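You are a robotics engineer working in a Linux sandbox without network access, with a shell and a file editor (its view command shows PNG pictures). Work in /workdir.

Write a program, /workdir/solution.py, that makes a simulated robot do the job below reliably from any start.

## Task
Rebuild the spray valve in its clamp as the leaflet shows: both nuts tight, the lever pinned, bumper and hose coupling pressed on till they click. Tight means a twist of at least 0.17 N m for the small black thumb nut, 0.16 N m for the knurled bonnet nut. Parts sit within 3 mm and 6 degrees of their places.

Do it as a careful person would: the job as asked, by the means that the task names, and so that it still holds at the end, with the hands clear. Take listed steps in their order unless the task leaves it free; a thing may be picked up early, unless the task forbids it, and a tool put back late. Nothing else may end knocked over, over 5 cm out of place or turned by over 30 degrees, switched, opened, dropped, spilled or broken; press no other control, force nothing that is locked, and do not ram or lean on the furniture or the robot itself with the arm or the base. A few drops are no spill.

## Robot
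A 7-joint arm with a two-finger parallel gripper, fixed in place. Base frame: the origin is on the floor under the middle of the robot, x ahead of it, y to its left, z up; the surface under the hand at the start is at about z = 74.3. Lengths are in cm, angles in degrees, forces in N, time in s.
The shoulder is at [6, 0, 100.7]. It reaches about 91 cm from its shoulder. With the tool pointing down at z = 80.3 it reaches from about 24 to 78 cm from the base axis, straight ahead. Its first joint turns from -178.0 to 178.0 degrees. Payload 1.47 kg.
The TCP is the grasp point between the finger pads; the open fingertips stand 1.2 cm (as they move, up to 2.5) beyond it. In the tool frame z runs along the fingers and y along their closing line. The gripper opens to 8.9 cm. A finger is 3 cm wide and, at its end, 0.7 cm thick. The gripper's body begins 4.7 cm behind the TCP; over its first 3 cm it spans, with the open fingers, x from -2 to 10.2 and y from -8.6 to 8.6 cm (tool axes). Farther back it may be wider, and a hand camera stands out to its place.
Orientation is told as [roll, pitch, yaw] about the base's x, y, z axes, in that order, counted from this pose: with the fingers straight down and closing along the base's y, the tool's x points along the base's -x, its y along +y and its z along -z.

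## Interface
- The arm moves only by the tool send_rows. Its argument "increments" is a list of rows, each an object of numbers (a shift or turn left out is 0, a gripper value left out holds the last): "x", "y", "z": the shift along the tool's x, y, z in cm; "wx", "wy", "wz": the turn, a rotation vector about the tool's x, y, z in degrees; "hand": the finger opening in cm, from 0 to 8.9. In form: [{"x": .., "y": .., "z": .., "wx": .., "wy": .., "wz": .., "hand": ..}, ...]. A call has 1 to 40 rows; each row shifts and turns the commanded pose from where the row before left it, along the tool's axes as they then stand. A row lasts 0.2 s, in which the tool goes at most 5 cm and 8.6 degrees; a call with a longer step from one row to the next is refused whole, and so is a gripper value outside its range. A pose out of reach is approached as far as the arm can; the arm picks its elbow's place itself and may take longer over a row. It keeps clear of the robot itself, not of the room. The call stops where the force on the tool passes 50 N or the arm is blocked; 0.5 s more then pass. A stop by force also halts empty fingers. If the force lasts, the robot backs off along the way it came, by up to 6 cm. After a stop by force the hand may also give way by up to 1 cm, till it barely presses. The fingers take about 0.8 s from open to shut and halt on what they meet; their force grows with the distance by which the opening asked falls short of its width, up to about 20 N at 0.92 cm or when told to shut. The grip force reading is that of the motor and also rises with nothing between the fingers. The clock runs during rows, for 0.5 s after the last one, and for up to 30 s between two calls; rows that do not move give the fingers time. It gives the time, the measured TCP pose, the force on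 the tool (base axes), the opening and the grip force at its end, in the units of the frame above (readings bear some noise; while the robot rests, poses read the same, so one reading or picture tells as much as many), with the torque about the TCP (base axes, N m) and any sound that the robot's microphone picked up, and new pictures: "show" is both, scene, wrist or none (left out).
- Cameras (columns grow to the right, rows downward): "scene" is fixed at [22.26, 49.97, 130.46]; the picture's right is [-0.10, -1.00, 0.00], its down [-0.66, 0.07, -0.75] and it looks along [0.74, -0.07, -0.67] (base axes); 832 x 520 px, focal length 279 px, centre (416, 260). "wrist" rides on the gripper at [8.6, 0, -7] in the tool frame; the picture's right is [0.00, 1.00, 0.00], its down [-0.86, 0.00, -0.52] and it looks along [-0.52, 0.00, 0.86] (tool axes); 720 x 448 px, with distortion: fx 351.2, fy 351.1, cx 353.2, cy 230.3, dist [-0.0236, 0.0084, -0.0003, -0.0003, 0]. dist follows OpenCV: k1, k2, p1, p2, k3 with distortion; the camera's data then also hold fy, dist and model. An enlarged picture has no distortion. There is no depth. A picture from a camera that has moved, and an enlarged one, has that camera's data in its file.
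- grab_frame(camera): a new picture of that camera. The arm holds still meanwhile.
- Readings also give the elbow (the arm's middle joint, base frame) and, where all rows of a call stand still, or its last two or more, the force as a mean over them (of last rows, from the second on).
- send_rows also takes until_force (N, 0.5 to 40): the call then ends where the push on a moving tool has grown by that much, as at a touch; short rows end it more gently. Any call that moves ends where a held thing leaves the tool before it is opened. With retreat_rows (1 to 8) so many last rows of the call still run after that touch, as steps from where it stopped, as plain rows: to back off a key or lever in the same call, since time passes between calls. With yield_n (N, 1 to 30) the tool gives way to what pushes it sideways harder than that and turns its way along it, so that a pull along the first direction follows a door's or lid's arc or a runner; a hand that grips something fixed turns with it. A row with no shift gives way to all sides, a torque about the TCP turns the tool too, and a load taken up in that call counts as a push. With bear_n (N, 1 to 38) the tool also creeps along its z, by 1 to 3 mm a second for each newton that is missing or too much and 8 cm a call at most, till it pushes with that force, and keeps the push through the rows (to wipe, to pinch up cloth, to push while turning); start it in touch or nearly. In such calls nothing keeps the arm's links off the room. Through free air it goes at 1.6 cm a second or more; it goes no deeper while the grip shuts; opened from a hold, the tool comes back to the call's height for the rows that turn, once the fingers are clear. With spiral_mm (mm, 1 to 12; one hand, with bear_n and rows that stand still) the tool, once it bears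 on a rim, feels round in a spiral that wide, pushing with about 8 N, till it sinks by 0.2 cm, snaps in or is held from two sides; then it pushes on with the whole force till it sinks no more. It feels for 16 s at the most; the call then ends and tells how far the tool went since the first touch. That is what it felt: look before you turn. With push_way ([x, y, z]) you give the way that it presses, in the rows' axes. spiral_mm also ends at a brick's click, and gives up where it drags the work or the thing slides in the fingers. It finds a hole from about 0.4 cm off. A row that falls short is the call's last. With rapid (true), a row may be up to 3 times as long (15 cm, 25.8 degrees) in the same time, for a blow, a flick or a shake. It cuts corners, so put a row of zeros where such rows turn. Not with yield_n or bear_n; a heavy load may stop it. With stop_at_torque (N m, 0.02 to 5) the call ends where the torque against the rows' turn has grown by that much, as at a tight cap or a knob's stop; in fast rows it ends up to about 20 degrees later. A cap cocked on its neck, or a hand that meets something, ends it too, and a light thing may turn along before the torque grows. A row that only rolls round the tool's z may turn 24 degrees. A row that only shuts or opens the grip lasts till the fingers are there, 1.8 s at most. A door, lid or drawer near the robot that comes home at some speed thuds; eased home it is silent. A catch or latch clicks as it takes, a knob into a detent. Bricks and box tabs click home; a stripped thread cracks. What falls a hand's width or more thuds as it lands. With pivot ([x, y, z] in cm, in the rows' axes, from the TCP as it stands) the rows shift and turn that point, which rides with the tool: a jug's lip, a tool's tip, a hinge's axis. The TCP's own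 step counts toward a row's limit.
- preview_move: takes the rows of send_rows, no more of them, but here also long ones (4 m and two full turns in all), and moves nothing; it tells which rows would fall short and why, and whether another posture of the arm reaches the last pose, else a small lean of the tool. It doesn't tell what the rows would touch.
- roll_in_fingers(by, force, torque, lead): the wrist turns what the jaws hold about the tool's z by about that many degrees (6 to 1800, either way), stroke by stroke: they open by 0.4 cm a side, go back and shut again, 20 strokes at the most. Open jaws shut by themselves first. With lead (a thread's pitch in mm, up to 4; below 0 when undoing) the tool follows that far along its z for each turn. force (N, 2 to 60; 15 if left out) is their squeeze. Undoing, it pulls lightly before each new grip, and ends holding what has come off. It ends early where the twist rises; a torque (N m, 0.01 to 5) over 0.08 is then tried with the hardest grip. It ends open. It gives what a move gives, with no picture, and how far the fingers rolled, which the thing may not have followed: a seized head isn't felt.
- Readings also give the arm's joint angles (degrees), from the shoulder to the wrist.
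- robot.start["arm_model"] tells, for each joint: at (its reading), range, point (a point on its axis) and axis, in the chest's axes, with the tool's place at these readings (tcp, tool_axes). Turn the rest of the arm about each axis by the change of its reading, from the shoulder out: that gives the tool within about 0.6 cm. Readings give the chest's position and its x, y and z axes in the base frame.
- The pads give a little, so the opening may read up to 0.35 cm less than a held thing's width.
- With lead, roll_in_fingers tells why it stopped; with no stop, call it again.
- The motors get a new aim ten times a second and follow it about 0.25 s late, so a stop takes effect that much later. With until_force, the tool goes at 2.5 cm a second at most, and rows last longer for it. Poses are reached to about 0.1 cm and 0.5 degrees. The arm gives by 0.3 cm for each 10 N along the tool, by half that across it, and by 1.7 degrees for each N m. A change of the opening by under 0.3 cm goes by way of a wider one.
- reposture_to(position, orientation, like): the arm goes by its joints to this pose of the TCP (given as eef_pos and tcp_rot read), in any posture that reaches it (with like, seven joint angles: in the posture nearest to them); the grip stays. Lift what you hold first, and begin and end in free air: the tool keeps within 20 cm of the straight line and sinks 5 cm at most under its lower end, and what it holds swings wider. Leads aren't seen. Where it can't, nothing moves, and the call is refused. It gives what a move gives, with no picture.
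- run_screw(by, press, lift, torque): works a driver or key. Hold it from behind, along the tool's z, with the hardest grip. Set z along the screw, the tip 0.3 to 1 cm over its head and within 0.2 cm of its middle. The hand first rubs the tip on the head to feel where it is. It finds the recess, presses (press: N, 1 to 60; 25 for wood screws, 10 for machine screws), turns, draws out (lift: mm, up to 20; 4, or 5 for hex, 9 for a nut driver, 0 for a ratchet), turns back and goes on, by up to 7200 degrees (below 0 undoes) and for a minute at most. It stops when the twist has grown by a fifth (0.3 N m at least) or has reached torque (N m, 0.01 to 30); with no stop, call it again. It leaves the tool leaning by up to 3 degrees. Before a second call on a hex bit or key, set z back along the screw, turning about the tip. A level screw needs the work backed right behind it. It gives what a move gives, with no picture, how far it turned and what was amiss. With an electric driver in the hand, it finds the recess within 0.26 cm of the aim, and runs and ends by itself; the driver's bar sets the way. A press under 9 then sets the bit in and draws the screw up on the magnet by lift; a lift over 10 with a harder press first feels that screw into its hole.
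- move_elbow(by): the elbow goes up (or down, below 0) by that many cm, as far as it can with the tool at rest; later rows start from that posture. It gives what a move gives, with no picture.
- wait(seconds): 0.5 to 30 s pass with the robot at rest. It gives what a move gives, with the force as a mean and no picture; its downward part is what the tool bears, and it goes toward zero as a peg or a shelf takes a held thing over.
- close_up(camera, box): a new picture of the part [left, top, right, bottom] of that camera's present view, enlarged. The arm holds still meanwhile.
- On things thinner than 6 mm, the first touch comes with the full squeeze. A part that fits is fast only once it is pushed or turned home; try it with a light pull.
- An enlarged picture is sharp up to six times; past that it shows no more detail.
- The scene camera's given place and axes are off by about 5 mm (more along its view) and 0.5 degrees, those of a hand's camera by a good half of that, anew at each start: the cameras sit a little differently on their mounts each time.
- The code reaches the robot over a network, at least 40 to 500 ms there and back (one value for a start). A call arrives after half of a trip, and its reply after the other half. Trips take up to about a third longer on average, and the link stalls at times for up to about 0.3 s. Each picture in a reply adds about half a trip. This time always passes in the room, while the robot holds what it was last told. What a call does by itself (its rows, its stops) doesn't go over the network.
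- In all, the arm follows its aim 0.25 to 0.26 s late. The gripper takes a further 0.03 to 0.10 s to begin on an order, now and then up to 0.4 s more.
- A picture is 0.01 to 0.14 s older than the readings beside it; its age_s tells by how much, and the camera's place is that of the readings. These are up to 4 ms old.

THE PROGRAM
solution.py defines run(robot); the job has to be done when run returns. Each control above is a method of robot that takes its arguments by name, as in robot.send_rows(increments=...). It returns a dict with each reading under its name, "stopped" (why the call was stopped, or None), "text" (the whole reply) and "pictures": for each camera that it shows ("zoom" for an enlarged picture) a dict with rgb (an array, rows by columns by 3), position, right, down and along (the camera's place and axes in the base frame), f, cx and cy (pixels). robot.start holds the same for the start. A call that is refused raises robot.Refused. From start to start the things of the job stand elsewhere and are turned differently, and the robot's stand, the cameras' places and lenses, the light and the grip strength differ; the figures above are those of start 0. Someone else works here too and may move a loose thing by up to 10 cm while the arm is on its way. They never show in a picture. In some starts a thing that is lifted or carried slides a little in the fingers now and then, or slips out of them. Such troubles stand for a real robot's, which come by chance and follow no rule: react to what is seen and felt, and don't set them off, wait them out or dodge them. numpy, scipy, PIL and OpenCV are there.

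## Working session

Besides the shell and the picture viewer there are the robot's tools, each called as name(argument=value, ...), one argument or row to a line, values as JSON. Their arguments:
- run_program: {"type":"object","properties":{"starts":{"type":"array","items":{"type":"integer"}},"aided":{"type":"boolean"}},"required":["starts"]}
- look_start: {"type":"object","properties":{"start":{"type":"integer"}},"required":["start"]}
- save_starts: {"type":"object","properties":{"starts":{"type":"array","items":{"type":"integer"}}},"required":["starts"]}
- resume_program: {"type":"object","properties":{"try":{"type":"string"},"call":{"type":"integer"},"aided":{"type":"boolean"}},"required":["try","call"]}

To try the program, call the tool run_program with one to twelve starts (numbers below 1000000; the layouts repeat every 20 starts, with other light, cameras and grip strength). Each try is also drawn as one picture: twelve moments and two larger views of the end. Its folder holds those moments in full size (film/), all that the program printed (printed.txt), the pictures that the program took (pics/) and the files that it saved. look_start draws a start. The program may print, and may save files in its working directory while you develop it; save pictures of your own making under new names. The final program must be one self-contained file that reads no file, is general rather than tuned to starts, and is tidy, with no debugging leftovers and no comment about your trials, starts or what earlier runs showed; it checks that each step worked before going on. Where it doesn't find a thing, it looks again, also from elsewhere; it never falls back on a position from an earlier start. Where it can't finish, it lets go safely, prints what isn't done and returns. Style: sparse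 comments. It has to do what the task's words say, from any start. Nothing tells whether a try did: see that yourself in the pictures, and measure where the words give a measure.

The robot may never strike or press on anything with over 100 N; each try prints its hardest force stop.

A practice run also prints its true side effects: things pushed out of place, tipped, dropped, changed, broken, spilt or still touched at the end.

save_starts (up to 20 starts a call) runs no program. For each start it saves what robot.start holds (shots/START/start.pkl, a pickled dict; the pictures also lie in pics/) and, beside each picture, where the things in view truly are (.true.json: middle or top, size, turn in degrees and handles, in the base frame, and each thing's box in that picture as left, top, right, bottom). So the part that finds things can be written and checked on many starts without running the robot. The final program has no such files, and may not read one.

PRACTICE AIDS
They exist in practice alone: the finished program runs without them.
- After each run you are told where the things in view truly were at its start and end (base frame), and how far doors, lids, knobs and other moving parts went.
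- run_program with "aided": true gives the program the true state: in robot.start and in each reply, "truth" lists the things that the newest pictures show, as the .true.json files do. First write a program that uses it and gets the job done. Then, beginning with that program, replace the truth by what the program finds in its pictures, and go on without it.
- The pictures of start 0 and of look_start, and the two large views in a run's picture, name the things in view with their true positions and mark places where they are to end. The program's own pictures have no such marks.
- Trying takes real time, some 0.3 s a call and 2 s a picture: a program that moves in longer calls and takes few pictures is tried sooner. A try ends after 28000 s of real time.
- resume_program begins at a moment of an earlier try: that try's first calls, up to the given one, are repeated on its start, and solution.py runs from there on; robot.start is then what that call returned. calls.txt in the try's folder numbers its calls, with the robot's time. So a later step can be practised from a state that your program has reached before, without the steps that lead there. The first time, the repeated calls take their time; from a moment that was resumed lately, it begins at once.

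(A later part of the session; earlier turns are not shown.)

```bash
cd /workdir; cat dev/p4_parts.py dev/p5_bench.py
```

```text
# ---------------------------------------------------------------- the parts

@dataclass
class Hold:
    """Where the fingers can take a part: its width along y, from low to high along z."""
    width: float
    low: float
    high: float
    x: float = 0.0


@dataclass(eq=False)
class Part:
    """A part in its own frame; it goes into its seat along its -z."""
    name: str
    colour: str
    shown: list                 # the meshes that have the colour
    rests: list                 # the ways in which it can lie on the bench
    holds: list                 # the first serves to seat it
    seat: Pose                  # its place on the valve
    entry: float                # how far short of the seat it first meets the valve
    bare: float                 # the fingers stay above this z
    drop: float = 0.0           # how far short of the seat it is let go
    leeway: float = 0.2         # how much shorter than that it may stop
    cradle: float = 0.08        # the fingers stay this far over the bench
    tail: list = field(default_factory=list)
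    reversible: bool = False

    def __post_init__(self):
        points = np.concatenate([mesh.points for mesh in self.shown])
        self.centre = (points.min(0) + points.max(0)) / 2
        self.radius = np.linalg.norm(points - self.centre, axis=1).max()
        self.meshes = self.shown + self.tail
        self.points = cloud(self.meshes)
        self.extent = np.linalg.norm(self.points - self.centre, axis=1).max()
        self.looks = {"dotted": [("dots", [(1.35, 0.9), (1.75, 0.9)], [])],
                      "coil": [("wire", self.shown, [])]}.get(self.colour, [(self.colour, self.shown, self.tail)])


def lying(radius, slope=0.0):
    return Pose(radius * Z, turn(Y * (90 + slope)))


UPRIGHT = Pose()
GASKET = Part("gasket", "red", [tube(1.44, 2.1, 0, 0.47, 0.05, 0.08)], [UPRIGHT], [Hold(4.2, 0.05, 0.42)],
              Pose(7.03 * Z), entry=0.5, bare=0.07, drop=0.08)
FACE = Part("spray face", "dotted", [tube(1.1, 2.0, 0.88, 0.9)], [UPRIGHT], [Hold(4.2, 0, 0.9)],
            Pose(7.53 * Z), entry=1.85, bare=0.15, tail=[tube(0.34, 2.1, 0, 0.9)])
THUMB_NUT = Part("thumb nut", "black", [tube(0, 1.215, 0, 1.18)], [UPRIGHT, lying(1.22)], [Hold(2.46, 0, 1.18)],
                 Pose(8.4 * Z), entry=0.95, bare=0.15, drop=0.59, reversible=True)
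BUMPER = Part("bumper", "blue", [tube(2.21, 2.84, 0, 2.48, 0.05, 0.17)], [UPRIGHT, lying(2.85)], [Hold(5.68, 0, 2.48)],
              Pose(6.04 * Z), entry=2.4, bare=0.7, leeway=0.7, reversible=True)
SPRING = Part("spring", "coil", [tube(0, 0.59, 0.1, 1.72, 0.04)], [UPRIGHT, lying(0.6)], [Hold(1.2, 0, 1.8)],
              Pose([BORE_X, 0, 3.8]), entry=2.95, bare=0.9, drop=2.2, reversible=True)
STEM = Part("stem", "brass", [tube(0, 0.59, 0, 0.96, 0.07), tube(0, 0.29, 0.5, 2.8, 0.1)], [UPRIGHT, lying(0.59)],
            [Hold(0.58, 1.0, 2.7)], Pose([BORE_X, 0, 5.6]), entry=1.15, bare=1.35)
BONNET_NUT = Part("bonnet nut", "brass", [tube(0, 1.385, 0, 1.4)], [UPRIGHT, lying(1.4)], [Hold(2.8, 0, 1.4)],
                  Pose([BORE_X, 0, 6.0]), entry=2.4, bare=0.3, drop=0.43)
SLEEVE = Part("sleeve", "blue", [tube(0.85, 1.335, 0, 6.8)], [lying(1.34), UPRIGHT], [Hold(2.68, 1.9, 4.9)],
              ON_TUBE + COLLAR_X * X, entry=8.13, bare=0.5, cradle=0.9, reversible=True)
COUPLING = Part("coupling", "brass", [lathe([(0, 0), (1.18, 0), (1.18, 2.04), (0.9, 2.32), (0, 2.32)])],
                [lying(1.18), UPRIGHT], [Hold(2.38, 0, 2.04)], ON_TUBE + 19.15 * X, entry=1.21, bare=0.1, leeway=0.9,
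                cradle=0.7, tail=[tube(0, 0.68, 2.32, 3.12)])
EYE = -3.8 * X
LEVER = Part("lever", "blue", [box(2.25, 8.4, -0.8, 0.8, 0.3, 0.55)], [Pose(0.57 * Z)],
             [Hold(1.15, -0.55, 0.55), Hold(1.15, -0.55, 0.55, -3), Hold(1.6, 0.3, 0.55, 4), Hold(1.6, 0.3, 0.55, 7.5)],
             Pose([FORK_X, 0, PIN_HEIGHT]) + -EYE, entry=1.4, bare=-0.45, leeway=0.45,
             tail=[box(-3.4, 2.2, -0.56, 0.56, -0.55, 0.55), tube(0, 0.6, -0.56, 0.56).moved(along(EYE, Y))])
PIN = Part("pin", "red", [lathe([(0, 2.82), (0.59, 2.82), (0.59, 3.6), (0.49, 3.7), (0, 3.7)])],
           [lying(1.76), lying(0.3, -5.5)], [Hold(1.2, 2.82, 3.6)], along([FORK_X, 1.78, PIN_HEIGHT], -Y),
           entry=2.82, bare=2.9, tail=[tube(0, 0.3, 0, 2.82, 0.08)])
PIN_BLOCK = [box(-1.04, 1.76, -1.0, 1.0, -0.58, 2.62)]
PARTS = [GASKET, FACE, THUMB_NUT, BUMPER, SPRING, STEM, BONNET_NUT, SLEEVE, COUPLING, LEVER, PIN]
THRESHOLDS = {"red": 0.13, "blue": 0.07, "brass": 0.08, "black": 0.0, "dotted": 0.07, "coil": 0.02}


def match(view, signs, part, pose, reach):
    """Slides the part's shape over a map (1 its colour, 0 hidden, -1 other): score, share in sight, shift."""
    middle = pose(part.centre)
    if not view.inside(view.project(middle)) or (middle - view.camera.p) @ view.camera.axis < 5:
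        return 0.0, 0.0, np.zeros(3)
    cut, signs = view.window(signs, middle, 1.25 * part.radius + 0.5 + reach)
    scale, mask = view.scale(middle), cut.mask(part.shown, pose)
    halo = grow(mask, 0.5 * scale) - grow(mask, 0.2 * scale)
    pad = int(reach * scale) + 1
    inside, outside = (np.float32(m / max(m.sum(), 1))[pad:-pad, pad:-pad] for m in (mask, halo))
    score = (cv2.matchTemplate(signs, inside, cv2.TM_CCORR)
             - 1.5 * cv2.matchTemplate(np.maximum(signs, 0), outside, cv2.TM_CCORR))
    place = cv2.minMaxLoc(cv2.GaussianBlur(score, (0, 0), 0.05 * scale))[3]
    shift = view.on_level(view.project(middle) + place - pad, middle[2]) - middle
    return float(score[place[::-1]]), float(abs(signs[mask > 0]).mean()), shift


def tail_shows(view, tail, shown, pose, hidden):
    """Evidence, from -1 to 1, that a part's pale end lies where this pose puts it."""
    scale, shades = view.scale(pose.p), view.colour("steel")
    hidden = hidden | grow(view.mask(shown, pose), 0.15 * scale)
    points, normals = outline(view, tail, pose, hidden)
    mask = view.mask(tail, pose)
    around = (grow(mask, scale) > grow(mask, 0.4 * scale)) & (hidden == 0)
    if len(points) < 8 or not around.any() or not (mask > hidden).any():
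        return 0.0
    _, strength = find_edges(shades, view.project(pose(points)), normals, max(0.2 * scale, 1.5))
    unlike = np.median(np.linalg.norm(shades[mask > hidden] - np.median(shades[around], 0), axis=1))
    share = (mask > hidden).sum() / mask.sum()
    return share * (1.3 * float((strength > 0.04).mean()) + 0.7 * min(float(unlike) / 0.15, 1) - 0.8)


def guesses(view, signs, part, bench):
    """For each patch of the part's colour and each way of lying, the pose that suits it best."""
    for pixels in blobs(signs > 0, 0.3 * view.density ** 2):
        ground = view.on_level(pixels.mean(0), bench.valve.p[2] + 1)
        if not bench.holds(ground):
            continue
        for rest in part.rests:
            options = []
            for yaw in [0] if rest is UPRIGHT else range(0, 180, 15):
                pose = Pose(bench.level_at(ground) * Z, bench.valve.R @ turn(Z * yaw)) @ rest
                middle = pose(part.centre)
                pose = pose + (view.on_level(pixels.mean(0), middle[2]) - middle)
                area = view.window(signs, pose(part.centre), part.radius + 1)[0].mask(part.shown, pose).sum()
                if not 0.3 * area < len(pixels) < 4 * area:
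                    break
                score, _, shift = match(view, signs, part, pose, 0.3 + 0.3 * part.radius)
                options.append((score, pose + shift))
            score, pose = max(options, key=lambda option: option[0], default=(0, None))
            if score > 0.25:
                yield score, rest, pose


def search(views, part, bench, blockers):
    """Where the part may be lying, as (score, fit), the likeliest first."""
    hidden = [grow(view.hidden(blockers), 0.25 * view.density) for view in views]
    signs = [np.float32(np.where(covered, 0, 2 * (view.colour(part.colour) > THRESHOLDS[part.colour]) - 1))
             for view, covered in zip(views, hidden)]
    tried, found = [], []
    options = [option for view, sign in zip(views, signs) for option in guesses(view, sign, part, bench)]
    for _, rest, pose in sorted(options, key=lambda option: -option[0]):
        middle = pose(part.centre)
        if any(rest is way and norm(middle - place) < 0.5 and abs(np.trace(pose.R.T @ R) - 1) > 1.97
               for way, place, R in tried):
            continue
        tried.append((rest, middle, pose.R))
        score, seen, shifts = map(np.array, zip(*(match(view, sign, part, pose, 0.3 + 0.2 * part.radius)
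                                                  for view, sign in zip(views, signs))))
        H, pull = np.diag([1e-3, 1e-3, 0.04]), np.zeros(3)
        for view, weight, shift in zip(views, np.maximum(score, 0) * seen, shifts):
            ray = unit(middle + shift - view.camera.p)
            H, pull = H + weight * (np.eye(3) - np.outer(ray, ray)), pull + weight * (shift - ray * (ray @ shift))
        pose = pose + np.linalg.solve(H, pull)
        score = np.maximum(score, 0) @ seen / (seen @ seen + 0.15) - 0.1 * (rest is not part.rests[0])
        ways = [(score, pose)]
        if part.tail and part is not FACE and score > 0.2:
            middle, ways = Pose(pose(part.centre)), []
            tail = PIN_BLOCK if rest is PIN.rests[0] else part.tail
            for way in (pose, middle @ Pose(R=turn(180 * Z)) @ middle.inv() @ pose):
                shows = [tail_shows(view, tail, part.shown, way, covered) for view, covered in zip(views, hidden)]
                ways.append((score + 0.2 * np.tanh(sum(shows)) - 0.1, way))
        found.append(max(ways, key=lambda option: option[0]))
    fits = []
    for score, pose in sorted(found, key=lambda option: -option[0])[:6]:
        if score > 0.2:
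            showing = [view for view in views if view.inside(view.project(pose(part.centre)))]
            fit = fit_part(showing, part, pose, [0.3, 0.3, 0.3, 6, 6, 6 * (part is LEVER)], 0.3, blockers)
            fits.append(((score + fit.quality) / 2, fit))
    return sorted(fits, key=lambda option: -option[0])


def fit_part(views, part, pose, slack, reach, blockers=(), extra=()):
    """fit_outline, with the slack's turns about the middle of what has the part's colour."""
    shift = Pose(-part.centre)
    looks = [(colour, [(r, z - part.centre[2]) for r, z in meshes] if colour == "dots" else
              [mesh.moved(shift) for mesh in meshes], [mesh.moved(shift) for mesh in others])
             for colour, meshes, others in (*part.looks, *extra)]
    fit = fit_outline(views, looks, pose @ shift.inv(), slack, reach, blockers)
    fit.pose = fit.pose @ shift
    return fit


GRID = np.stack(np.meshgrid(np.arange(-24, 54, 0.25), np.arange(-34, 17, 0.25), [0.0]), -1)[:, :, 0]


class Bench:
    """Finds the valve and keeps what is known about the things round it."""

    def __init__(self, arm):
        self.arm = arm
        self.valve = None
        self.views = []
        self.mat = self.front = None
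        self.fixtures = np.zeros((0, 3))
        self.cradles = {}
        self.places = {}
        self.seated = []

    def likely_places(self):
        """Where green mats show in the first pictures, then a sweep across the arm's reach."""
        arm, patches = self.arm, []
        for picture in arm.robot.start["pictures"].values():
            patches += green_patches(View(picture, stated_camera(picture)), arm.level)
        for _, points in sorted(patches, key=lambda patch: -patch[0]):
            near = points[np.linalg.norm(points[:, :2] - arm.shoulder[:2], axis=1) < 80]
            if len(near) > len(points) / 2:
                yield np.percentile(near, [3, 97], axis=0).mean(0)
        for bearing in (0, 35, -35, 70, -70):
            yield flat(arm.shoulder) + turn(Z * bearing) @ [55, 0, arm.level]

    def find_valve(self):
        arm = self.arm
        for place in self.likely_places():
            for _ in range(2):
                view = arm.look(place, place + 42 * Z - 8 * unit(flat(place - arm.shoulder)), slack=5)
                patches = green_patches(view, arm.level)
                if not patches:
                    break
                gain = white_gain(view.rgb)
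                arm.balance = arm.balance * gain
                self.valve = spot_valve(view.recoloured(gain), arm.level)
                if self.valve is not None and self.calibrate():
                    return
                place = np.percentile(patches[0][1], [3, 97], axis=0).mean(0)
        raise GiveUp("the valve was not found")

    def calibrate(self):
        """Measures the valve's pose and the camera's mounting from views all round."""
        arm, sights, count = self.arm, [], 0
        for twist, pitch, offset, distance in ((180, 15, 25, 22), (90, -20, 18, 17), (110, 25, 45, 17),
                                               (180, -15, 14, 17), (250, 25, 45, 17), (270, -20, 18, 17),
                                               (270, 10, 35, 24), (180, 25, 45, 17), (90, 10, 35, 24)):
            target = self.valve([BORE_X / 2, 0, BOSS_TOP])
            R = attitude(twist + heading(target - arm.shoulder)) @ turn(Y * pitch)
            pose = Pose(target - R @ (MOUNT.p + distance * turn(-Y * offset) @ Z), R)
            arm.travel(arm.pulled_in(pose + Z * max(0.0, arm.level + CARRY - pose.p[2])))
            before = len(sights)
            for view, wanted in ((arm.picture(target, 7), range(5)), (arm.picture(self.valve(MARKS[5]), 2), [5])):
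                for k, pixel in sight_marks(view, self.valve, 0.8 if count < 2 else 0.3):
                    if k in wanted:
                        sights.append((view.tool @ MOUNT, k, (pixel - view.centre) / view.f))
            count += len(sights) - before >= 4
            if count:
                self.valve, arm.mount_error, misses = adjust(sights, self.valve)
                if count >= 6 and np.median(misses) < 0.03:
                    arm.level = self.valve.p[2]
                    return True
            elif twist == 110:
                break
        return False

    def survey(self, shift=(0, 0)):
        """Pictures of the whole bench round the valve."""
        self.views = []
        for x, y in ((-7, 4), (15, 4), (37, 4), (37, -17), (15, -17), (-7, -17)):
            place = self.valve([x + shift[0], y + shift[1], 0])
            self.views.append(self.arm.look(place, place + 26 * Z, slack=10))
        if self.mat is None:
            self.map_bench()
        self.take_stock()

    def holds(self, point):
        x, y, _ = self.valve.inv()(point)
        return self.mat[0, 0] - 4 < x < 54 and self.front - 1.2 < y < 17

    def on_mat(self, points, inset=0.0):
        q = self.valve.inv()(points)[..., :2]
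        return ((q > self.mat[0] + inset) & (q < self.mat[1] - inset)).all(-1)

    def level_at(self, points, inset=0.0):
        return self.valve.p[2] - MAT_THICKNESS * ~self.on_mat(points, inset)

    def blockers(self, but=None):
        """The meshes of the valve and of every other part whose place is known."""
        return [mesh.moved(self.valve) for mesh in VALVE] + [
            mesh.moved(pose) for part, pose in self.places.items() if part is not but for mesh in part.meshes]

    def shows_mat(self, points):
        """For each point, whether some view sees the bare mat behind it."""
        bare = np.zeros(points.shape[:-1], bool)
        for view in self.views:
            pixels = view.project(points)
            ahead = (points - view.camera.p) @ view.camera.axis > 5
            bare |= ahead & view.inside(pixels, 1) & (sample(view.colour("green"), pixels) > 0.04)
        return bare

    def map_bench(self):
        """Sets the white balance on the bench top and finds the mat's and the bench's edges."""
        points, colours = self.valve(GRID), []
        for view in self.views:
            pixels = view.project(points)
            colours.append(np.where(view.inside(pixels)[..., None], sample(view.rgb, pixels), 0))
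        colours = np.array(colours)
        gain = white_gain(colours[colours.any(-1) & (GRID[..., 0] > -12)])
        self.arm.balance = self.arm.balance * gain
        for view in self.views:
            view.recoloured(gain)
        green = self.shows_mat(points)
        cells = max(blobs(cv2.morphologyEx(np.uint8(green), cv2.MORPH_OPEN, np.ones((5, 5)))), key=len)
        self.mat = np.percentile(GRID[cells[:, 1], cells[:, 0], :2], [0.3, 99.7], axis=0) + [[-0.1], [0.1]]
        top = green | ((colours * gain).min(-1) > 115).any(0)
        self.front = GRID[top.mean(1) > 0.5, 0, 1].min()

    def take_stock(self):
        """Maps the loose parts and whatever else stands on the mat."""
        self.places = {part: self.places[part] for part in self.seated}
        blockers = self.blockers()
        options = [(score, part, fit.pose) for part in PARTS if part not in self.places and part is not SPRING
                   for score, fit in search(self.views, part, self, blockers)]
        for score, part, pose in sorted(options, key=lambda option: -option[0]):
            if part not in self.places and not self.taken(part, pose):
                self.places[part] = pose
        if SPRING not in self.places:
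            for _, fit in search(self.views, SPRING, self, self.blockers())[:1]:
                self.places[SPRING] = fit.pose
        for part in (GASKET, SLEEVE, COUPLING, PIN):
            if part in self.places and part not in self.seated:
                self.cradles.setdefault(part, self.places[part](part.points))
        solid, points = self.on_mat(self.valve(GRID), 0.6), []
        for height in (0.05, 0.4, 0.8, 1.3, 1.8, 2.3, 2.8):
            solid &= ~self.shows_mat(self.valve(GRID + height * Z))
            points.append(self.valve(GRID[solid] + height * Z))
        points = np.concatenate(points)
        known = np.concatenate([self.valve(VALVE_POINTS)] + [pose(part.points) for part, pose in self.places.items()])
        self.fixtures = points[cKDTree(known[:, :2]).query(points[:, :2])[0] > 0.5]

    def taken(self, part, pose):
        return any(norm(flat(place(other.centre) - pose(part.centre))) < 1.8
                   for other, place in self.places.items() if other is not part and other not in self.seated)

    def obstacles(self, but=None):
        return np.concatenate([self.valve(VALVE_POINTS), self.fixtures]
                              + [pose(part.points) for part, pose in self.places.items() if part is not but])

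    def eyes(self, part, pose):
        """Two camera places, well apart, from which the part is in plain sight."""
        middle, points = pose(part.centre), pose(cloud(part.shown, 0.5))
        obstacles = self.obstacles(part)
        obstacles = obstacles[np.linalg.norm(obstacles - middle, axis=1) < 16]
        options = []
        for bearing in range(0, 360, 30):
            for slant in (18, 32):
                way = turn(Z * bearing) @ turn(Y * slant) @ Z
                eye = middle + way * (self.valve.p[2] + 25.3 - middle[2]) / way[2]
                ahead = obstacles[(obstacles - middle) @ way > 0.4]
                gaps = cKDTree(unit(ahead - eye)).query(unit(points - eye))[0] if len(ahead) else np.ones(1)
                tool = self.arm.camera_pose(middle, eye, 20)
                cost = 6 * (gaps < 0.02).mean() + self.arm.effort(tool) / 8 + 3 * (not self.clears_leaflet(tool))
                options.append((cost, way, eye))
        pairs = [(a[0] + b[0] + max(0.0, 45 - angle(a[1], b[1])) / 12, a[2], b[2])
                 for a in options for b in options if a[0] <= b[0]]
        return min(pairs, key=lambda pair: pair[0])[1:]

    def clears_leaflet(self, tool):
        q = (self.valve.inv() @ tool)(HAND_CORNERS)
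        return bool((q[:, 1] < self.mat[1, 1] + 4.5 + 0.65 * q[:, 2]).all())

    def inspect(self, part, guess):
        """The part's pose from two close views of where it should be, or None."""
        middle, views = guess(part.centre), []
        half = part.extent * 0.8 + 1.6
        for eye in self.eyes(part, guess):
            views.append(self.arm.look(middle, eye, half))
        for score, fit in search(views, part, self, self.blockers(part))[:1]:
            if score > 0.45:
                return self.laid_flat(views, part, fit)
        return None

    def laid_flat(self, views, part, fit):
        """The fit with the part flat on the bench, unless the views speak against that."""
        rest = min(part.rests, key=lambda rest: abs(rest.axis[2] - fit.pose.axis[2]) + abs(
            self.level_at(fit.pose.p) + rest.p[2] - fit.pose.p[2]))
        middle, R = fit.pose(part.centre), swing(fit.pose.R @ rest.R[2], Z) @ fit.pose.R
        upward, blockers, fits = R[2] ** 2, self.blockers(part), []
        slack = np.r_[0.3 - 0.295 * upward, 8 * upward * [1, 1, part is LEVER]]
        for level in np.unique(self.level_at(fit.pose(part.points))):
            middle[2] = level + rest(part.centre)[2]
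            fits.append(fit_part(views, part, Pose(middle - R @ part.centre, R), slack, 0.3, blockers))
        best = max(fits, key=lambda option: option.quality)
        alike = abs(best.pose(part.points) - fit.pose(part.points))[:, 2].max() < 0.2
        return best if best.quality > fit.quality - (0.2 if alike else 0.08) else fit

    def leads(self, part):
        """Places at which to look for the part, from ever wider searches."""
        last = self.places.pop(part, None)
        if last is not None:
            yield last
            middle = last(part.centre)
            self.views = [self.arm.look(middle, eye + 4 * Z, slack=8) for eye in self.eyes(part, last)]
        for shift in (None, (0, 0), (4, 3), (-4, -3)):
            if shift:
                self.survey(shift)
                self.places.pop(part, None)
            for _, fit in search(self.views, part, self, self.blockers())[:3]:
                yield fit.pose

    def locate(self, part):
        for guess in self.leads(part):
            fit = self.inspect(part, guess)
            if fit:
                self.places[part] = fit.pose
                return fit.pose
        raise GiveUp(f"the {part.name} was not found")

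    def free_spot(self, part, near):
        """A bare place on the mat, within easy reach, with room for the part and the hand."""
        points = self.valve(GRID[::4, ::4].reshape(-1, 3))
        points = points[self.on_mat(points, part.extent / 2 + 2.5)]
        room = cKDTree(np.vstack([self.obstacles(part), *self.cradles.values()])[:, :2]).query(points[:, :2])[0]
        reach = np.linalg.norm((points - self.arm.shoulder)[:, :2], axis=1)
        return points[np.argmax(np.minimum(room, part.extent + 5) - 0.03 * np.linalg.norm(points - near, axis=1)
                                - 0.3 * np.maximum(abs(reach - 52) - 10, 0))]
```

```bash
cd /workdir; cat dev/p6_grasp.py
```

```text
# ---------------------------------------------------------------- choosing a grasp

SPOTS = np.stack(np.meshgrid(np.arange(-26, 27) * 0.08, [0.0], np.arange(-2.0, 0.6, 0.04)), -1).reshape(-1, 3)
STEEPEST = 58


@dataclass
class Plan:
    cost: float
    start: Pose                 # the part where it lies, turned so that the fingers close along its y
    grasp: Pose                 # the tool in that frame
    width: float
    opening: float
    goal: Pose = None           # the part where it is to go, turned likewise


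def hand_blocks(width, opening):
    """Boxes (x0, x1, y0, y1, z1) round the hand, mirrored in y and endless behind; the pads come first."""
    tip, inner, outer = fingertip(width), width / 2, opening / 2
    return np.array([(-1.5, 1.5, inner, outer + 0.72, tip), (-1.5, 1.5, inner, outer + 1.4, tip - 2),
                     (-1.75, 1.75, inner, outer + 2, tip - 3.3), (-2, 2, -1, 5.3 + 0.9 * outer, tip - 4.8),
                     (-2, 3.7, -1, 5.2, -4.2), (3, 10.8, -1, 4.6, -6), (-5.7, 0, -1, 1.8, -7), (-5, 5, -1, 5, -11)])


def clearance(tool, blocks, points):
    x, y, z = tool.inv()(points).T[:, :, None]
    x0, x1, y0, y1, z1 = blocks.T
    y = abs(y)
    return float(np.maximum(np.maximum(np.maximum(x0 - x, x - x1), np.maximum(y0 - y, y - y1)), z - z1).min(initial=9))


def pad_corners(width):
    tip = fingertip(width)
    return np.array([(a * x, b * (width / 2 + y), tip - z) for a in (-1, 1) for b in (-1, 1) for y in (0, 0.72)
                     for x, z in ((1.2, 0), (1.5, 0.3), (1.5, 2))])


def pad_spots(hold, bare, R):
    """Places of the tool, turned by R in the part's frame, at which the pads hold it, with their costs.

    They come in three groups, each with the best first: anywhere on the pads, and near either edge.
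    """
    middle, length = np.array([hold.x, 0, (hold.low + hold.high) / 2]), hold.high - hold.low
    x, _, z = (SPOTS[:, None] + np.linspace(-0.5, 0.5, 15)[:, None] * length * R[2]).T
    margin = np.minimum(np.minimum(1.5 - abs(x), -z), np.minimum((1.2 - abs(x) - z) / 1.41, 2.5 + z))
    overlap = np.clip(margin / 0.35, 0, 1).mean(0)
    places = middle - (SPOTS + fingertip(hold.width) * Z) @ R.T
    costs = -2 * np.log(overlap + 1e-6) + 0.4 * abs(SPOTS[:, 0]) - 0.2 * SPOTS[:, 2]
    fine = (overlap * length > 0.1) & (places[:, 2] + (pad_corners(hold.width) @ R[2]).min() > bare - 0.02)
    for group in (fine, fine & (SPOTS[:, 0] > 0.9), fine & (SPOTS[:, 0] < -0.9)):
        order = np.argsort(costs[group])
        if len(order):
            yield places[group][order], costs[group][order]


def rolled(part, pose):
    return [pose @ Pose(R=turn(Z * roll)) for roll in range(0, 360, 360 if part is LEVER else 10)]


class Planner:
    """Weighs the ways to take a part and bring it somewhere, by reach, room and firmness."""

    def __init__(self, bench, part, shunned=()):
        self.bench, self.arm, self.part, self.shunned = bench, bench.arm, part, shunned
        self.points = bench.obstacles(part)

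    def near(self, pose):
        points = self.points[np.linalg.norm(self.points - pose.p, axis=1) < 22]
        return points[np.unique(np.round(points / 0.3), axis=0, return_index=True)[1]]

    def reach_cost(self, tool):
        tilt = angle(tool.axis, -Z)
        strain = self.arm.strain(tool) if tilt < STEEPEST else np.inf
        if strain > 1.2 or not self.bench.clears_leaflet(tool):
            return np.inf
        failures = sum(norm(tool.p - other.p) < 3 and np.trace(tool.R.T @ other.R) > 2.8 for other in self.shunned)
        return 4 * strain ** 2 + tilt / 20 + 5 * failures

    def room_cost(self, tool, blocks, points):
        corners = [(x, side * y1, z1) for x0, x1, _, y1, z1 in blocks[-7:] for x in (x0, x1) for side in (-1, 1)]
        room = min(clearance(tool, blocks, points), tool(corners)[:, 2].min() - self.arm.level - 0.2)
        return np.inf if room < -0.1 else 3 * max(0.0, 1 - room / 0.8) ** 2 + 6 * max(0.0, 1 - room / 0.2)

    def handy(self, poses, grasp, limit):
        """Those poses of the part that the arm reaches for less than the limit, with their costs, the best first."""
        options = [(self.reach_cost(pose @ grasp), pose) for pose in poses]
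        return sorted([option for option in options if option[0] < limit], key=lambda option: option[0])

    def picks(self, start, groups, hold, R, points):
        corners, floor = pad_corners(hold.width) @ R.T, self.part.cradle - 0.02
        for (places, costs), (gap, price) in product(groups, ((1.4, 0), (0.8, 0.6))):
            tips = start(corners + places[0])
            lowest = (tips[:, 2] - self.bench.level_at(tips, -0.2)).min() + (places - places[0]) @ start.R[2]
            k = np.argmax(lowest > floor)
            grasp = Pose(places[k], R)
            cost = costs[k] + price + self.reach_cost(start @ grasp)
            if lowest[k] > floor and cost < np.inf:
                room = self.room_cost(start @ grasp, hand_blocks(hold.width, hold.width + gap), points)
                yield Plan(cost + room, start, grasp, hold.width, hold.width + gap)
                if room == 0 and price == 0:
                    break

    def place(self, plan, goals, way, points, limit):
        """The plan with the handiest of the goals, if that costs less than the limit."""
        blocks, best = hand_blocks(plan.width, plan.width + 0.9)[1:], None
        for rough, goal in goals:
            if plan.cost + rough - 0.3 > limit:
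                break
            tools = [goal @ (plan.grasp + shift) for shift in way]
            cost = plan.cost + max(self.reach_cost(tool) for tool in tools)
            if cost < limit:
                cost += max(self.room_cost(tool, blocks, points) for tool in tools)
                if cost < limit:
                    best, limit = replace(plan, cost=cost, goal=goal), cost
        return best

    def best(self, pose, goals, way, holds, bare):
        part, best, limit = self.part, None, 40.0
        starts = rolled(part, pose)
        if part is LEVER:
            starts = [pose @ Pose(R=turn(X * roll)) for roll in range(-20, 21, 5)]
        if part.reversible and abs(pose.axis[2]) < 0.7:
            starts += rolled(part, pose @ Pose(2 * part.centre, turn(180 * Y)))
        here, there = self.near(pose), self.near(goals[0])
        if part in (SLEEVE, COUPLING, PIN):
            here = here[(cKDTree(pose(part.points)).query(here)[0] > 2.0) | (here[:, 2] > self.arm.level + 3)]
        for hold, lean, back in product(holds, sorted(range(-135, 136, 5), key=abs), (0, 180)[:1 + (part is LEVER)]):
            R = turn(Z * back) @ DOWN @ turn(Y * lean)
            rough = Pose(np.array([hold.x, 0, (hold.low + hold.high) / 2]) - 1.5 * R[:, 2], R)
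            ends = self.handy(goals, rough, limit)
            beginnings = self.handy(starts, rough, limit - ends[0][0]) if ends else []
            groups, plans = list(pad_spots(hold, bare, R)) if beginnings else [], []
            for cost, start in beginnings:
                if cost - 0.3 < min([limit - ends[0][0]] + [plan.cost for plan in plans]):
                    plans += self.picks(start, groups, hold, R, here)
            for plan in sorted(plans, key=lambda plan: plan.cost)[:3]:
                best = self.place(plan, ends, way, there, limit) or best
                limit = best.cost if best else limit
        return best

    def to_seat(self, pose):
        part = self.part
        way = part.drop * Z, (part.entry + 0.5) * Z
        return self.best(pose, rolled(part, self.bench.valve @ part.seat), way, part.holds[:1], part.bare)

    def on_bench(self, near, rests):
        """Poses of the part on a free spot."""
        part, spot = self.part, self.bench.free_spot(self.part, near)
        poses = [Pose(spot, turn(Z * yaw)) @ rest @ Pose(R=turn(Z * roll)) for rest in rests for yaw in range(0, 360, 20)
                 for roll in ((0, 180) if abs(rest.axis[2]) < 0.5 else (0,))]
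        return [pose + flat(spot - pose(part.points.mean(0))) for pose in poses]

    def to_bench(self, pose):
        part = self.part
        bare = {LEVER: LEVER.bare, PIN: PIN.bare}.get(part, 0.08)
        return self.best(pose, self.on_bench(pose.p, [part.rests[-(part is PIN)]]), [0 * Z], part.holds, bare)

    def spare_place(self, plan):
        """Where to set the part down out of the grip that it is in."""
        goals = self.handy(self.on_bench(plan.start.p, self.part.rests[(self.part is PIN):]), plan.grasp, np.inf)
        corners = plan.grasp(pad_corners(plan.width))
        goals = [(cost, goal) for cost, goal in goals if goal(corners)[:, 2].min() > self.arm.level]
        best = self.place(plan, goals, [0 * Z], self.near(goals[0][1]), np.inf) if goals else None
        return best.goal if best else plan.start

    def way_out(self, plan):
        """The shortest sideways shift after which the part can be drawn up."""
        tool, body = plan.start @ plan.grasp, plan.start(self.part.points)
        if self.part is PIN and plan.start.p[2] > self.arm.level + 1.2:
            return 3.3 * plan.start.axis
        points = self.near(plan.start)
        points = points[points[:, 2] > body[:, 2].min() + 0.4]
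        beside, above = cKDTree(points), cKDTree(points[points[:, 2] > body[:, 2].max() + 0.3])
        blocks = hand_blocks(plan.width, plan.width)
        for length, bearing in [(0, 0)] + list(product((1, 2, 4, 6, 8, 10), range(0, 360, 20))):
            way = turn(Z * bearing) @ X
            slide = [0.4 * Z + way * s for s in np.arange(1, length + 0.1, 0.5)]
            lift = [way * length - tool.axis * s for s in np.arange(0.5, 10, 0.4)]
            if (all(above.query(body + shift)[0].min() > 0.35 for shift in lift)
                    and all(beside.query(body + shift)[0].min() > 0.35 and self.arm.strain(tool + shift) < 1.2
                            and clearance(tool + shift, blocks, points) > 0.1 for shift in slide)):
                return way * length + 0.4 * Z * (length > 0)
        return np.zeros(3)
```

```bash
cd /workdir; cat dev/p7_job.py; cat dev/dbg.py dev/d6.py dev/mk.sh dev/lg.sh dev/ed.py
```

```text
# ---------------------------------------------------------------- the job

PROBES = [(0, 0), (0.09, 0), (-0.09, 0), (0, 0.07), (0, -0.07), (0.18, 0), (-0.18, 0),
          (0.08, 0.08), (-0.08, -0.08), (0.08, -0.08), (-0.08, 0.08), (0.28, 0), (-0.28, 0), (0, 0.15), (0, -0.15),
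          (0.39, 0), (-0.39, 0)]
PITCHES = {THUMB_NUT: 1.0, BONNET_NUT: 1.5}


class Hand:
    """Takes a part, keeps track of it in the fingers and lets it go."""

    def __init__(self, arm, bench):
        self.arm, self.bench = arm, bench
        self.part = self.plan = self.held = None

    def pick(self, part, plan, way_out):
        arm, bench = self.arm, self.bench
        tool = plan.start @ plan.grasp
        height = fingertip(plan.opening) - (tool.inv() @ plan.start)(part.points)[:, 2].min()
        arm.travel(tool + -tool.axis * (height + 1.0), hand=plan.opening)
        arm.settle(tool + -tool.axis * (height + 1.0), 0.2)
        view = arm.picture(plan.start(part.centre), part.radius + 1.2)
        fit = fit_part([view], part, plan.start, [0.15] * 3 + [0] * 3, 0.3, bench.blockers(part))
        if fit.length > 3 * part.radius and fit.quality < 0.25:
            raise Trouble(f"the {part.name} is no longer where it was")
        arm.move(tool, step=0.5, until_force=5)
        arm.settle(tool, 0.11)
        if not arm.at(tool, 0.35):
            raise Trouble(f"the fingers met something near the {part.name}")
        arm.grip(0)
        if not -0.5 < arm.opening - plan.width < 0.15:
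            raise Trouble(f"the fingers did not close on the {part.name}")
        self.part, self.plan = part, plan
        self.held = Pose(arm.pose.inv()(plan.start.p) * [1, 0, 1], plan.grasp.R.T)
        del bench.places[part]
        if way_out.any():
            self.move(tool + Z * way_out[2], tool + way_out, step=0.5)
        self.move(tool + way_out + -tool.axis * 3, step=1, rest=0)

    def check_hold(self):
        arm, part = self.arm, self.part
        if arm.opening < self.plan.width / 2 or "left the tool" in str(arm.stopped):
            below = arm.pose(self.held(part.centre))
            below[2] = self.bench.level_at(below)
            pose = Pose(below, self.bench.valve.R) @ part.rests[-(part is PIN)]
            self.bench.places[part] = pose + flat(below - pose(part.centre))
            self.part = None
            raise Trouble(f"the {part.name} slipped out")

    def move(self, *poses, **options):
        free = self.arm.move(*poses, **options)
        self.check_hold()
        return free

    def carry(self, pose):
        try:
            self.arm.glide(pose)
        finally:
            self.check_hold()

    def measure(self):
        """Corrects the part's pose in the fingers from a picture."""
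        arm, part = self.arm, self.part
        view = arm.picture(arm.pose(self.held(part.centre)), part.radius + 1.0)
        expected = view.tool @ self.held
        fit = fit_part([view], part, expected, [0.1, 0.02, 0.03, 3 * (part is GASKET), 0, 0], 0.22)
        loose = fit_part([view], part, expected, [0.3, 0.02, 0.3, 3 * (part is GASKET), 8, 0], 0.55)
        fit = loose if loose.quality > fit.quality + 0.2 else fit
        if fit.quality > 0.45 and fit.length > 3 and part is not LEVER:
            self.held = view.tool.inv() @ fit.pose

    def tool_at(self, goal, short=0.0):
        return goal @ (self.held.inv() + short * Z)

    def short_of(self, goal):
        return float((goal.inv() @ self.arm.pose)(self.held.p)[2])

    def regrip(self, goal):
        """Lets a part that its seat already guides line up with it."""
        arm, short = self.arm, self.short_of(goal)
        arm.grip(self.plan.width + 0.6)
        arm.grip(0)
        self.check_hold()
        self.held = arm.pose.inv() @ goal @ Pose(short * Z)

    def release(self, back=4.0):
        arm = self.arm
        arm.grip(self.plan.width + 0.9)
        self.part = None
        arm.move(arm.pose + -arm.pose.axis * back, step=1.5)

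    def set_down(self, goal):
        part, tool = self.part, self.tool_at(goal)
        self.carry(tool + 0.8 * Z)
        self.move(tool + -0.4 * Z, step=0.2, until_force=3)
        self.bench.places[part] = goal
        self.release()


class Job:
    def __init__(self, robot):
        self.arm = Arm(robot)
        self.bench = Bench(self.arm)
        self.hand = Hand(self.arm, self.bench)
        self.shunned = []

    def fetch(self, part):
        """Takes the part in a grip that suits its seat, by way of a free spot where it lies badly."""
        for _ in range(4):
            pose = self.bench.locate(part)
            planner = Planner(self.bench, part, self.shunned)
            direct = planner.to_seat(pose)
            detour = planner.to_bench(pose) if not direct or direct.cost > 8 else None
            plan = direct if direct and not (detour and detour.cost + 3 < direct.cost) else detour
            if not plan:
                raise Trouble(f"the fingers have no way to the {part.name}")
            self.hand.pick(part, plan, planner.way_out(plan))
            if plan is direct:
                return plan.goal
            self.hand.set_down(plan.goal)
        raise Trouble(f"the {part.name} could not be taken in a useful grip")

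    def feed(self, goal):
        """Feels the held part into its seat; gives the seat as it was felt."""
        arm, hand, part = self.arm, self.hand, self.hand.part
        sideways = abs(goal.axis[2]) < 0.5
        hand.carry(hand.tool_at(goal, part.entry + 0.8) + Z * (2.5 if sideways else 3.7))
        hand.measure()
        short, force = part.entry + 0.3, 10 if part is SLEEVE else 6
        for probe in PROBES:
            aim = goal + goal.R @ [*probe, 0]
            hand.move(hand.tool_at(aim, short), step=1.5)
            arm.settle(hand.tool_at(aim, short))
            hand.move(hand.tool_at(aim, part.drop - 0.3 * (part is not SPRING)), step=0.2, until_force=force)
            if hand.short_of(goal) < part.drop + part.leeway:
                return aim
            if part is SLEEVE and hand.short_of(goal) < 5.5:
                hand.regrip(goal)
            short = hand.short_of(goal) + 0.3
            hand.move(hand.tool_at(aim, short), rest=0)
        raise Trouble(f"the {part.name} did not go in")

    def press_home(self, goal):
        arm, hand, part = self.arm, self.hand, self.hand.part
        forces = [10, 16, 22, 30]
        while "snap" not in arm.heard and "click" not in arm.heard:
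            if not forces:
                raise Trouble(f"the {part.name} did not click")
            hand.move(hand.tool_at(goal, -0.3 - forces[0] / 10), step=0.15, until_force=forces.pop(0))
        home = hand.short_of(goal)
        hand.move(hand.tool_at(goal, home + (0.4 if part is COUPLING else 0.15)), rest=2)
        if hand.short_of(goal) > 0.3:
            raise Trouble(f"the {part.name} came off again")
        hand.move(hand.tool_at(goal, home))

    def nest_lever(self, goal):
        """Slides the lever's eye along the fork's floor up to the backstop."""
        hand = self.hand
        hand.move(hand.tool_at(goal + -0.9 * self.bench.valve.R[:, 0], hand.short_of(goal) + 0.03),
                  step=0.1, until_force=2.5)

    def tighten(self, nut):
        arm, width = self.arm, nut.holds[0].width
        grasp = Pose(Z * (0.3 + fingertip(width)), DOWN)
        tool = min((pose @ grasp for pose in rolled(nut, self.bench.valve @ nut.seat)),
                   key=lambda pose: abs(arm.twist(pose) - 180))
        arm.travel(tool + 3 * Z, hand=width + 1.0)
        arm.move(tool + nut.drop * Z, until_force=5)
        arm.settle(tool + nut.drop * Z)
        for _ in range(6):
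            arm.call("roll_in_fingers", by=900, lead=PITCHES[nut] * (arm.pose.p[2] > tool.p[2]), torque=0.2)
            if arm.stopped and arm.pose.p[2] < tool.p[2] + 0.2:
                break
        for _ in range(5):
            if abs(arm.call("roll_in_fingers", by=60, torque=0.3)["fingers rolled"]) < 6:
                break
        arm.move(arm.pose + 4 * Z)

    def look_at_seat(self, part):
        bench, seat = self.bench, self.bench.valve @ part.seat
        views = [self.arm.look(seat(part.centre), eye, part.radius + 1.5) for eye in bench.eyes(part, seat)]
        return fit_part(views, part, seat, [0.2, 0.2, 0.3, 4, 4, 2 * (part is LEVER)], 0.4)

    def install(self, part):
        arm, bench, hand = self.arm, self.bench, self.hand
        goal = self.fetch(part)
        arm.heard = ""
        if part is LEVER:
            goal = goal + 0.2 * bench.valve.R[:, 0]
        goal = self.feed(goal)
        if part in (BUMPER, COUPLING):
            self.press_home(goal)
        if part is LEVER:
            self.nest_lever(goal)
        hand.release()
        if part in PITCHES:
            self.tighten(part)
        self.look_at_seat(part)
        bench.places[part] = bench.valve @ part.seat
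        bench.seated.append(part)

    def recover(self):
        """Backs out of a failed step and sets down what the fingers hold."""
        arm, hand = self.arm, self.hand
        if hand.part:
            part, plan = hand.part, hand.plan
            if norm(hand.tool_at(plan.goal).p - arm.pose.p) < part.entry + 0.5:
                hand.move(hand.tool_at(plan.goal, part.entry + 0.8), step=1)
            hand.set_down(Planner(self.bench, part).spare_place(plan))
        else:
            arm.grip(arm.opening + 1.0)
            arm.move(arm.pose + -arm.pose.axis * 3)
import pickle, re
np.set_printoptions(precision=2, suppress=True, linewidth=200)
_log = open('log.txt', 'w')
N = [0]; TRUTH = {}; FRAME = [Pose()]
def LOG(*a):
    print(*a, file=_log, flush=True)
_call = Arm.call
def _logged(self, name, **a):
    reply = _call(self, name, **a)
    N[0] += 1
    for t in reply.get('truth') or []: TRUTH[t['name']] = t
    if 'eef_pos' in reply:
        q = FRAME[0].inv() @ self.pose
        yaw, tilt = yaw_of(q.R), tilt_of(q.R)
        opts = {k: (np.round(v, 2).tolist() if k != 'increments' else len(v)) for k, v in a.items() if k != 'show'}
        extra = {k: v for k, v in reply.items() if k not in ('stopped','text','time','eef_pos','tcp_rot','contact_force','moment','grip_width','gripper_force','joint angles','elbow','chest position','chest axes','pictures','truth') and 'joints allow' not in k}
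        LOG(N[0], reply['time'], name[:4], str(opts).replace("'increments': ", '').replace("'", ''), q.p, round(yaw, 1), tilt[:2].round(1), 'F', (self.force @ FRAME[0].R).round(1), 'Mz', reply['moment'][2], 'w', self.opening, reply['gripper_force'], np.round(self.joints).astype(int).tolist(), self.stopped or '', extra or '')
    else:
        LOG(N[0], name)
    return reply
Arm.call = _logged
def pack(v, bal):
    return dict(png=cv2.imencode('.png',(v.rgb/bal).round().clip(0,255).astype(np.uint8))[1].tobytes(), distance=v.f/v.density, f=v.f, cx=v.centre[0]+.5, cy=v.centre[1]+.5, cam=(v.camera.p,v.camera.R), tool=(v.tool.p,v.tool.R), opening=v.opening, bal=bal)
import sys
_fit_part=fit_part
def fit_part(views, part, guess, *a, **k):
    fit=_fit_part(views, part, guess, *a, **k)
    tag=sys._getframe(1).f_code.co_name
    if tag in ('pick','measure','look_at_seat','laid_flat'):
        d=guess.inv()@fit.pose; t=TRUTH.get(TNAMES[part]); c=tc(part,fit.pose)
        LOG('  #',tag,part.name,'q%.2f L%.1f'%(fit.quality,fit.length),guess.R.T@(fit.pose(part.centre)-guess(part.centre)),turn_of(d.R).round(1),'true-fit',t and guess.R.T@(t['centre']-c-[0,0,.14]), t and {k:v for k,v in t.items() if k not in('name','centre','size','box','yaw','foot_top_z')} or '')
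        with open('notes.pkl','ab') as f: pickle.dump(dict(tag=tag,n=N[0],part=part.name,views=[pack(v,BAL[0].balance) for v in views],fit=(fit.pose.p,fit.pose.R),q=fit.quality,guess=(guess.p,guess.R),truth=dict(TRUTH),valve=(FRAME[0].p,FRAME[0].R)),f)
    return fit
def tc(part,pose):
    p=np.concatenate([m.points for m in part.meshes]); return pose((p.min(0)+p.max(0))/2)
_short=Hand.short_of
def _s(self,goal):
    s=_short(self,goal)
    if LASTN[0]!=N[0]: LOG('  # short',self.part.name,round(s,2),'side',(goal.inv()@self.arm.pose)(self.held.p)[:2],'F',(self.arm.force@goal.R).round(1))
    LASTN[0]=N[0]; return s
LASTN=[0]; Hand.short_of=_s
_pick=Hand.pick
def _p(self,part,plan,way):
    a,g=plan.start@plan.grasp,plan.goal@plan.grasp
    LOG('  # plan',part.name,'cost %.1f'%plan.cost,'at',FRAME[0].inv()(plan.start.p),'ax',plan.start.axis@FRAME[0].R,'tilts %.0f %.0f'%(angle(a.axis,-Z),angle(g.axis,-Z)),'grasp',plan.grasp.p,'way',way@FRAME[0].R)
    return _pick(self,part,plan,way)
Hand.pick=_p
TNAMES=dict(zip(PARTS,['face gasket','spray face','small black thumb nut','rubber bumper','valve spring','valve stem','knurled bonnet nut','grip sleeve','hose coupling','squeeze lever','pivot pin']))
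BAL=[None]
def save_state(job,tag):
    b,a=job.bench,job.arm
    pickle.dump(dict(n=N[0],valve=(b.valve.p,b.valve.R),mat=b.mat,front=b.front,fix=b.fixtures.astype(np.float32),places={p.name:(q.p,q.R) for p,q in b.places.items()},
        seated=[p.name for p in b.seated],he=a.mount_error,bal=a.balance,off=a.offset(),shoulder=a.shoulder,part=None),open(f'state_{N[0]}_{tag}.pkl','wb'))
STATE=None
def begin(robot):
    if STATE is None:
        job=Job(robot); BAL[0]=job.arm; job.bench.find_valve(); FRAME[0]=job.bench.valve; job.bench.survey(); return job
    import base64,zlib
    st=pickle.loads(zlib.decompress(base64.b64decode(STATE))); by={p.name:p for p in PARTS}
    robot.start.setdefault('arm_model',dict(point=[[6.,0,0]]))
    job=Job(robot); b,a=job.bench,job.arm; BAL[0]=a
    b.valve=FRAME[0]=Pose(*st['valve']); a.level=b.valve.p[2]; b.mat,b.front,b.fixtures=st['mat'],st['front'],st['fix'].astype(float)
    b.places={by[n]:Pose(*q) for n,q in st['places'].items()}; b.seated=[by[n] for n in st['seated']]
    a.mount_error,a.balance,a.offsets,a.shoulder=st['he'],st['bal'],[st['off']],st['shoulder']; a.note(robot.start); N[0]=st['n']
    return job
def TR(part):
    t=TRUTH.get(TNAMES[part])
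    return t and (FRAME[0].inv()(t['centre']).round(2).tolist(),{k:v for k,v in t.items() if k not in('name','centre','size','box','yaw','foot_top_z')})
def run(robot):
    job=begin(robot); arm,b=job.arm,job.bench
    for part in PARTS:
      if part in b.seated: continue
      save_state(job,part.name.replace(' ','')); LOG('  # ==',part.name)
      for attempt in range(4):
       try:
        if attempt: job.recover()
        job.install(part); break
       except Trouble as e:
        print(e); LOG('  # TROUBLE',e)
       except GiveUp as e:
        print('GIVEUP',e); LOG('  # GIVEUP',e); break
      else:
        print('gave up',part.name)
        try: job.recover()
        except Trouble: pass
    save_state(job,'end')
#!/bin/bash
# mk.sh script [state.pkl]
cd /workdir/dev; cat p[0-9]_*.py dbg.py $1 > ../solution.py
if [ -n "$2" ]; then python3 -c "
import base64,zlib,sys
print('STATE=%r'%base64.b64encode(zlib.compress(open('$2','rb').read())).decode())" >> ../solution.py; fi
python3 -c "import ast;ast.parse(open('../solution.py').read())"
#!/bin/bash
# lg.sh run from [to]
awk -v a=$2 -v b=${3:-99999} '{ if ($1+0>0) n=$1+0; if (n>=a && n<=b) print }' /workdir/runs/$1/log.txt | grep -v -E '^[0-9]+ close_up|^(time|eef_pos|tcp_rot|contact_force|moment|grip_width|gripper_force|joint angles|elbow|chest)' | sed -e "s/ {position.*} \[/ [/" -e "s/{'mean force'[^}]*}//" -e 's/  */ /g' -e 's/\[ /[/g' | if [ -z "$J" ]; then sed -E 's/ \[(-?[0-9]+, ){6}-?[0-9]+\]//'; else cat; fi | cut -c1-${W:-230}
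def sub(f,*pairs):
    s=open(f).read()
    for a,b in pairs:
        assert s.count(a)>=1,(f,a)
        s=s.replace(a,b)
    open(f,'w').write(s)
def between(f,a,b,new):
    s=open(f).read(); i=s.index(a); j=s.index(b,i) if b else len(s)
    open(f,'w').write(s[:i]+new+s[j:])
```

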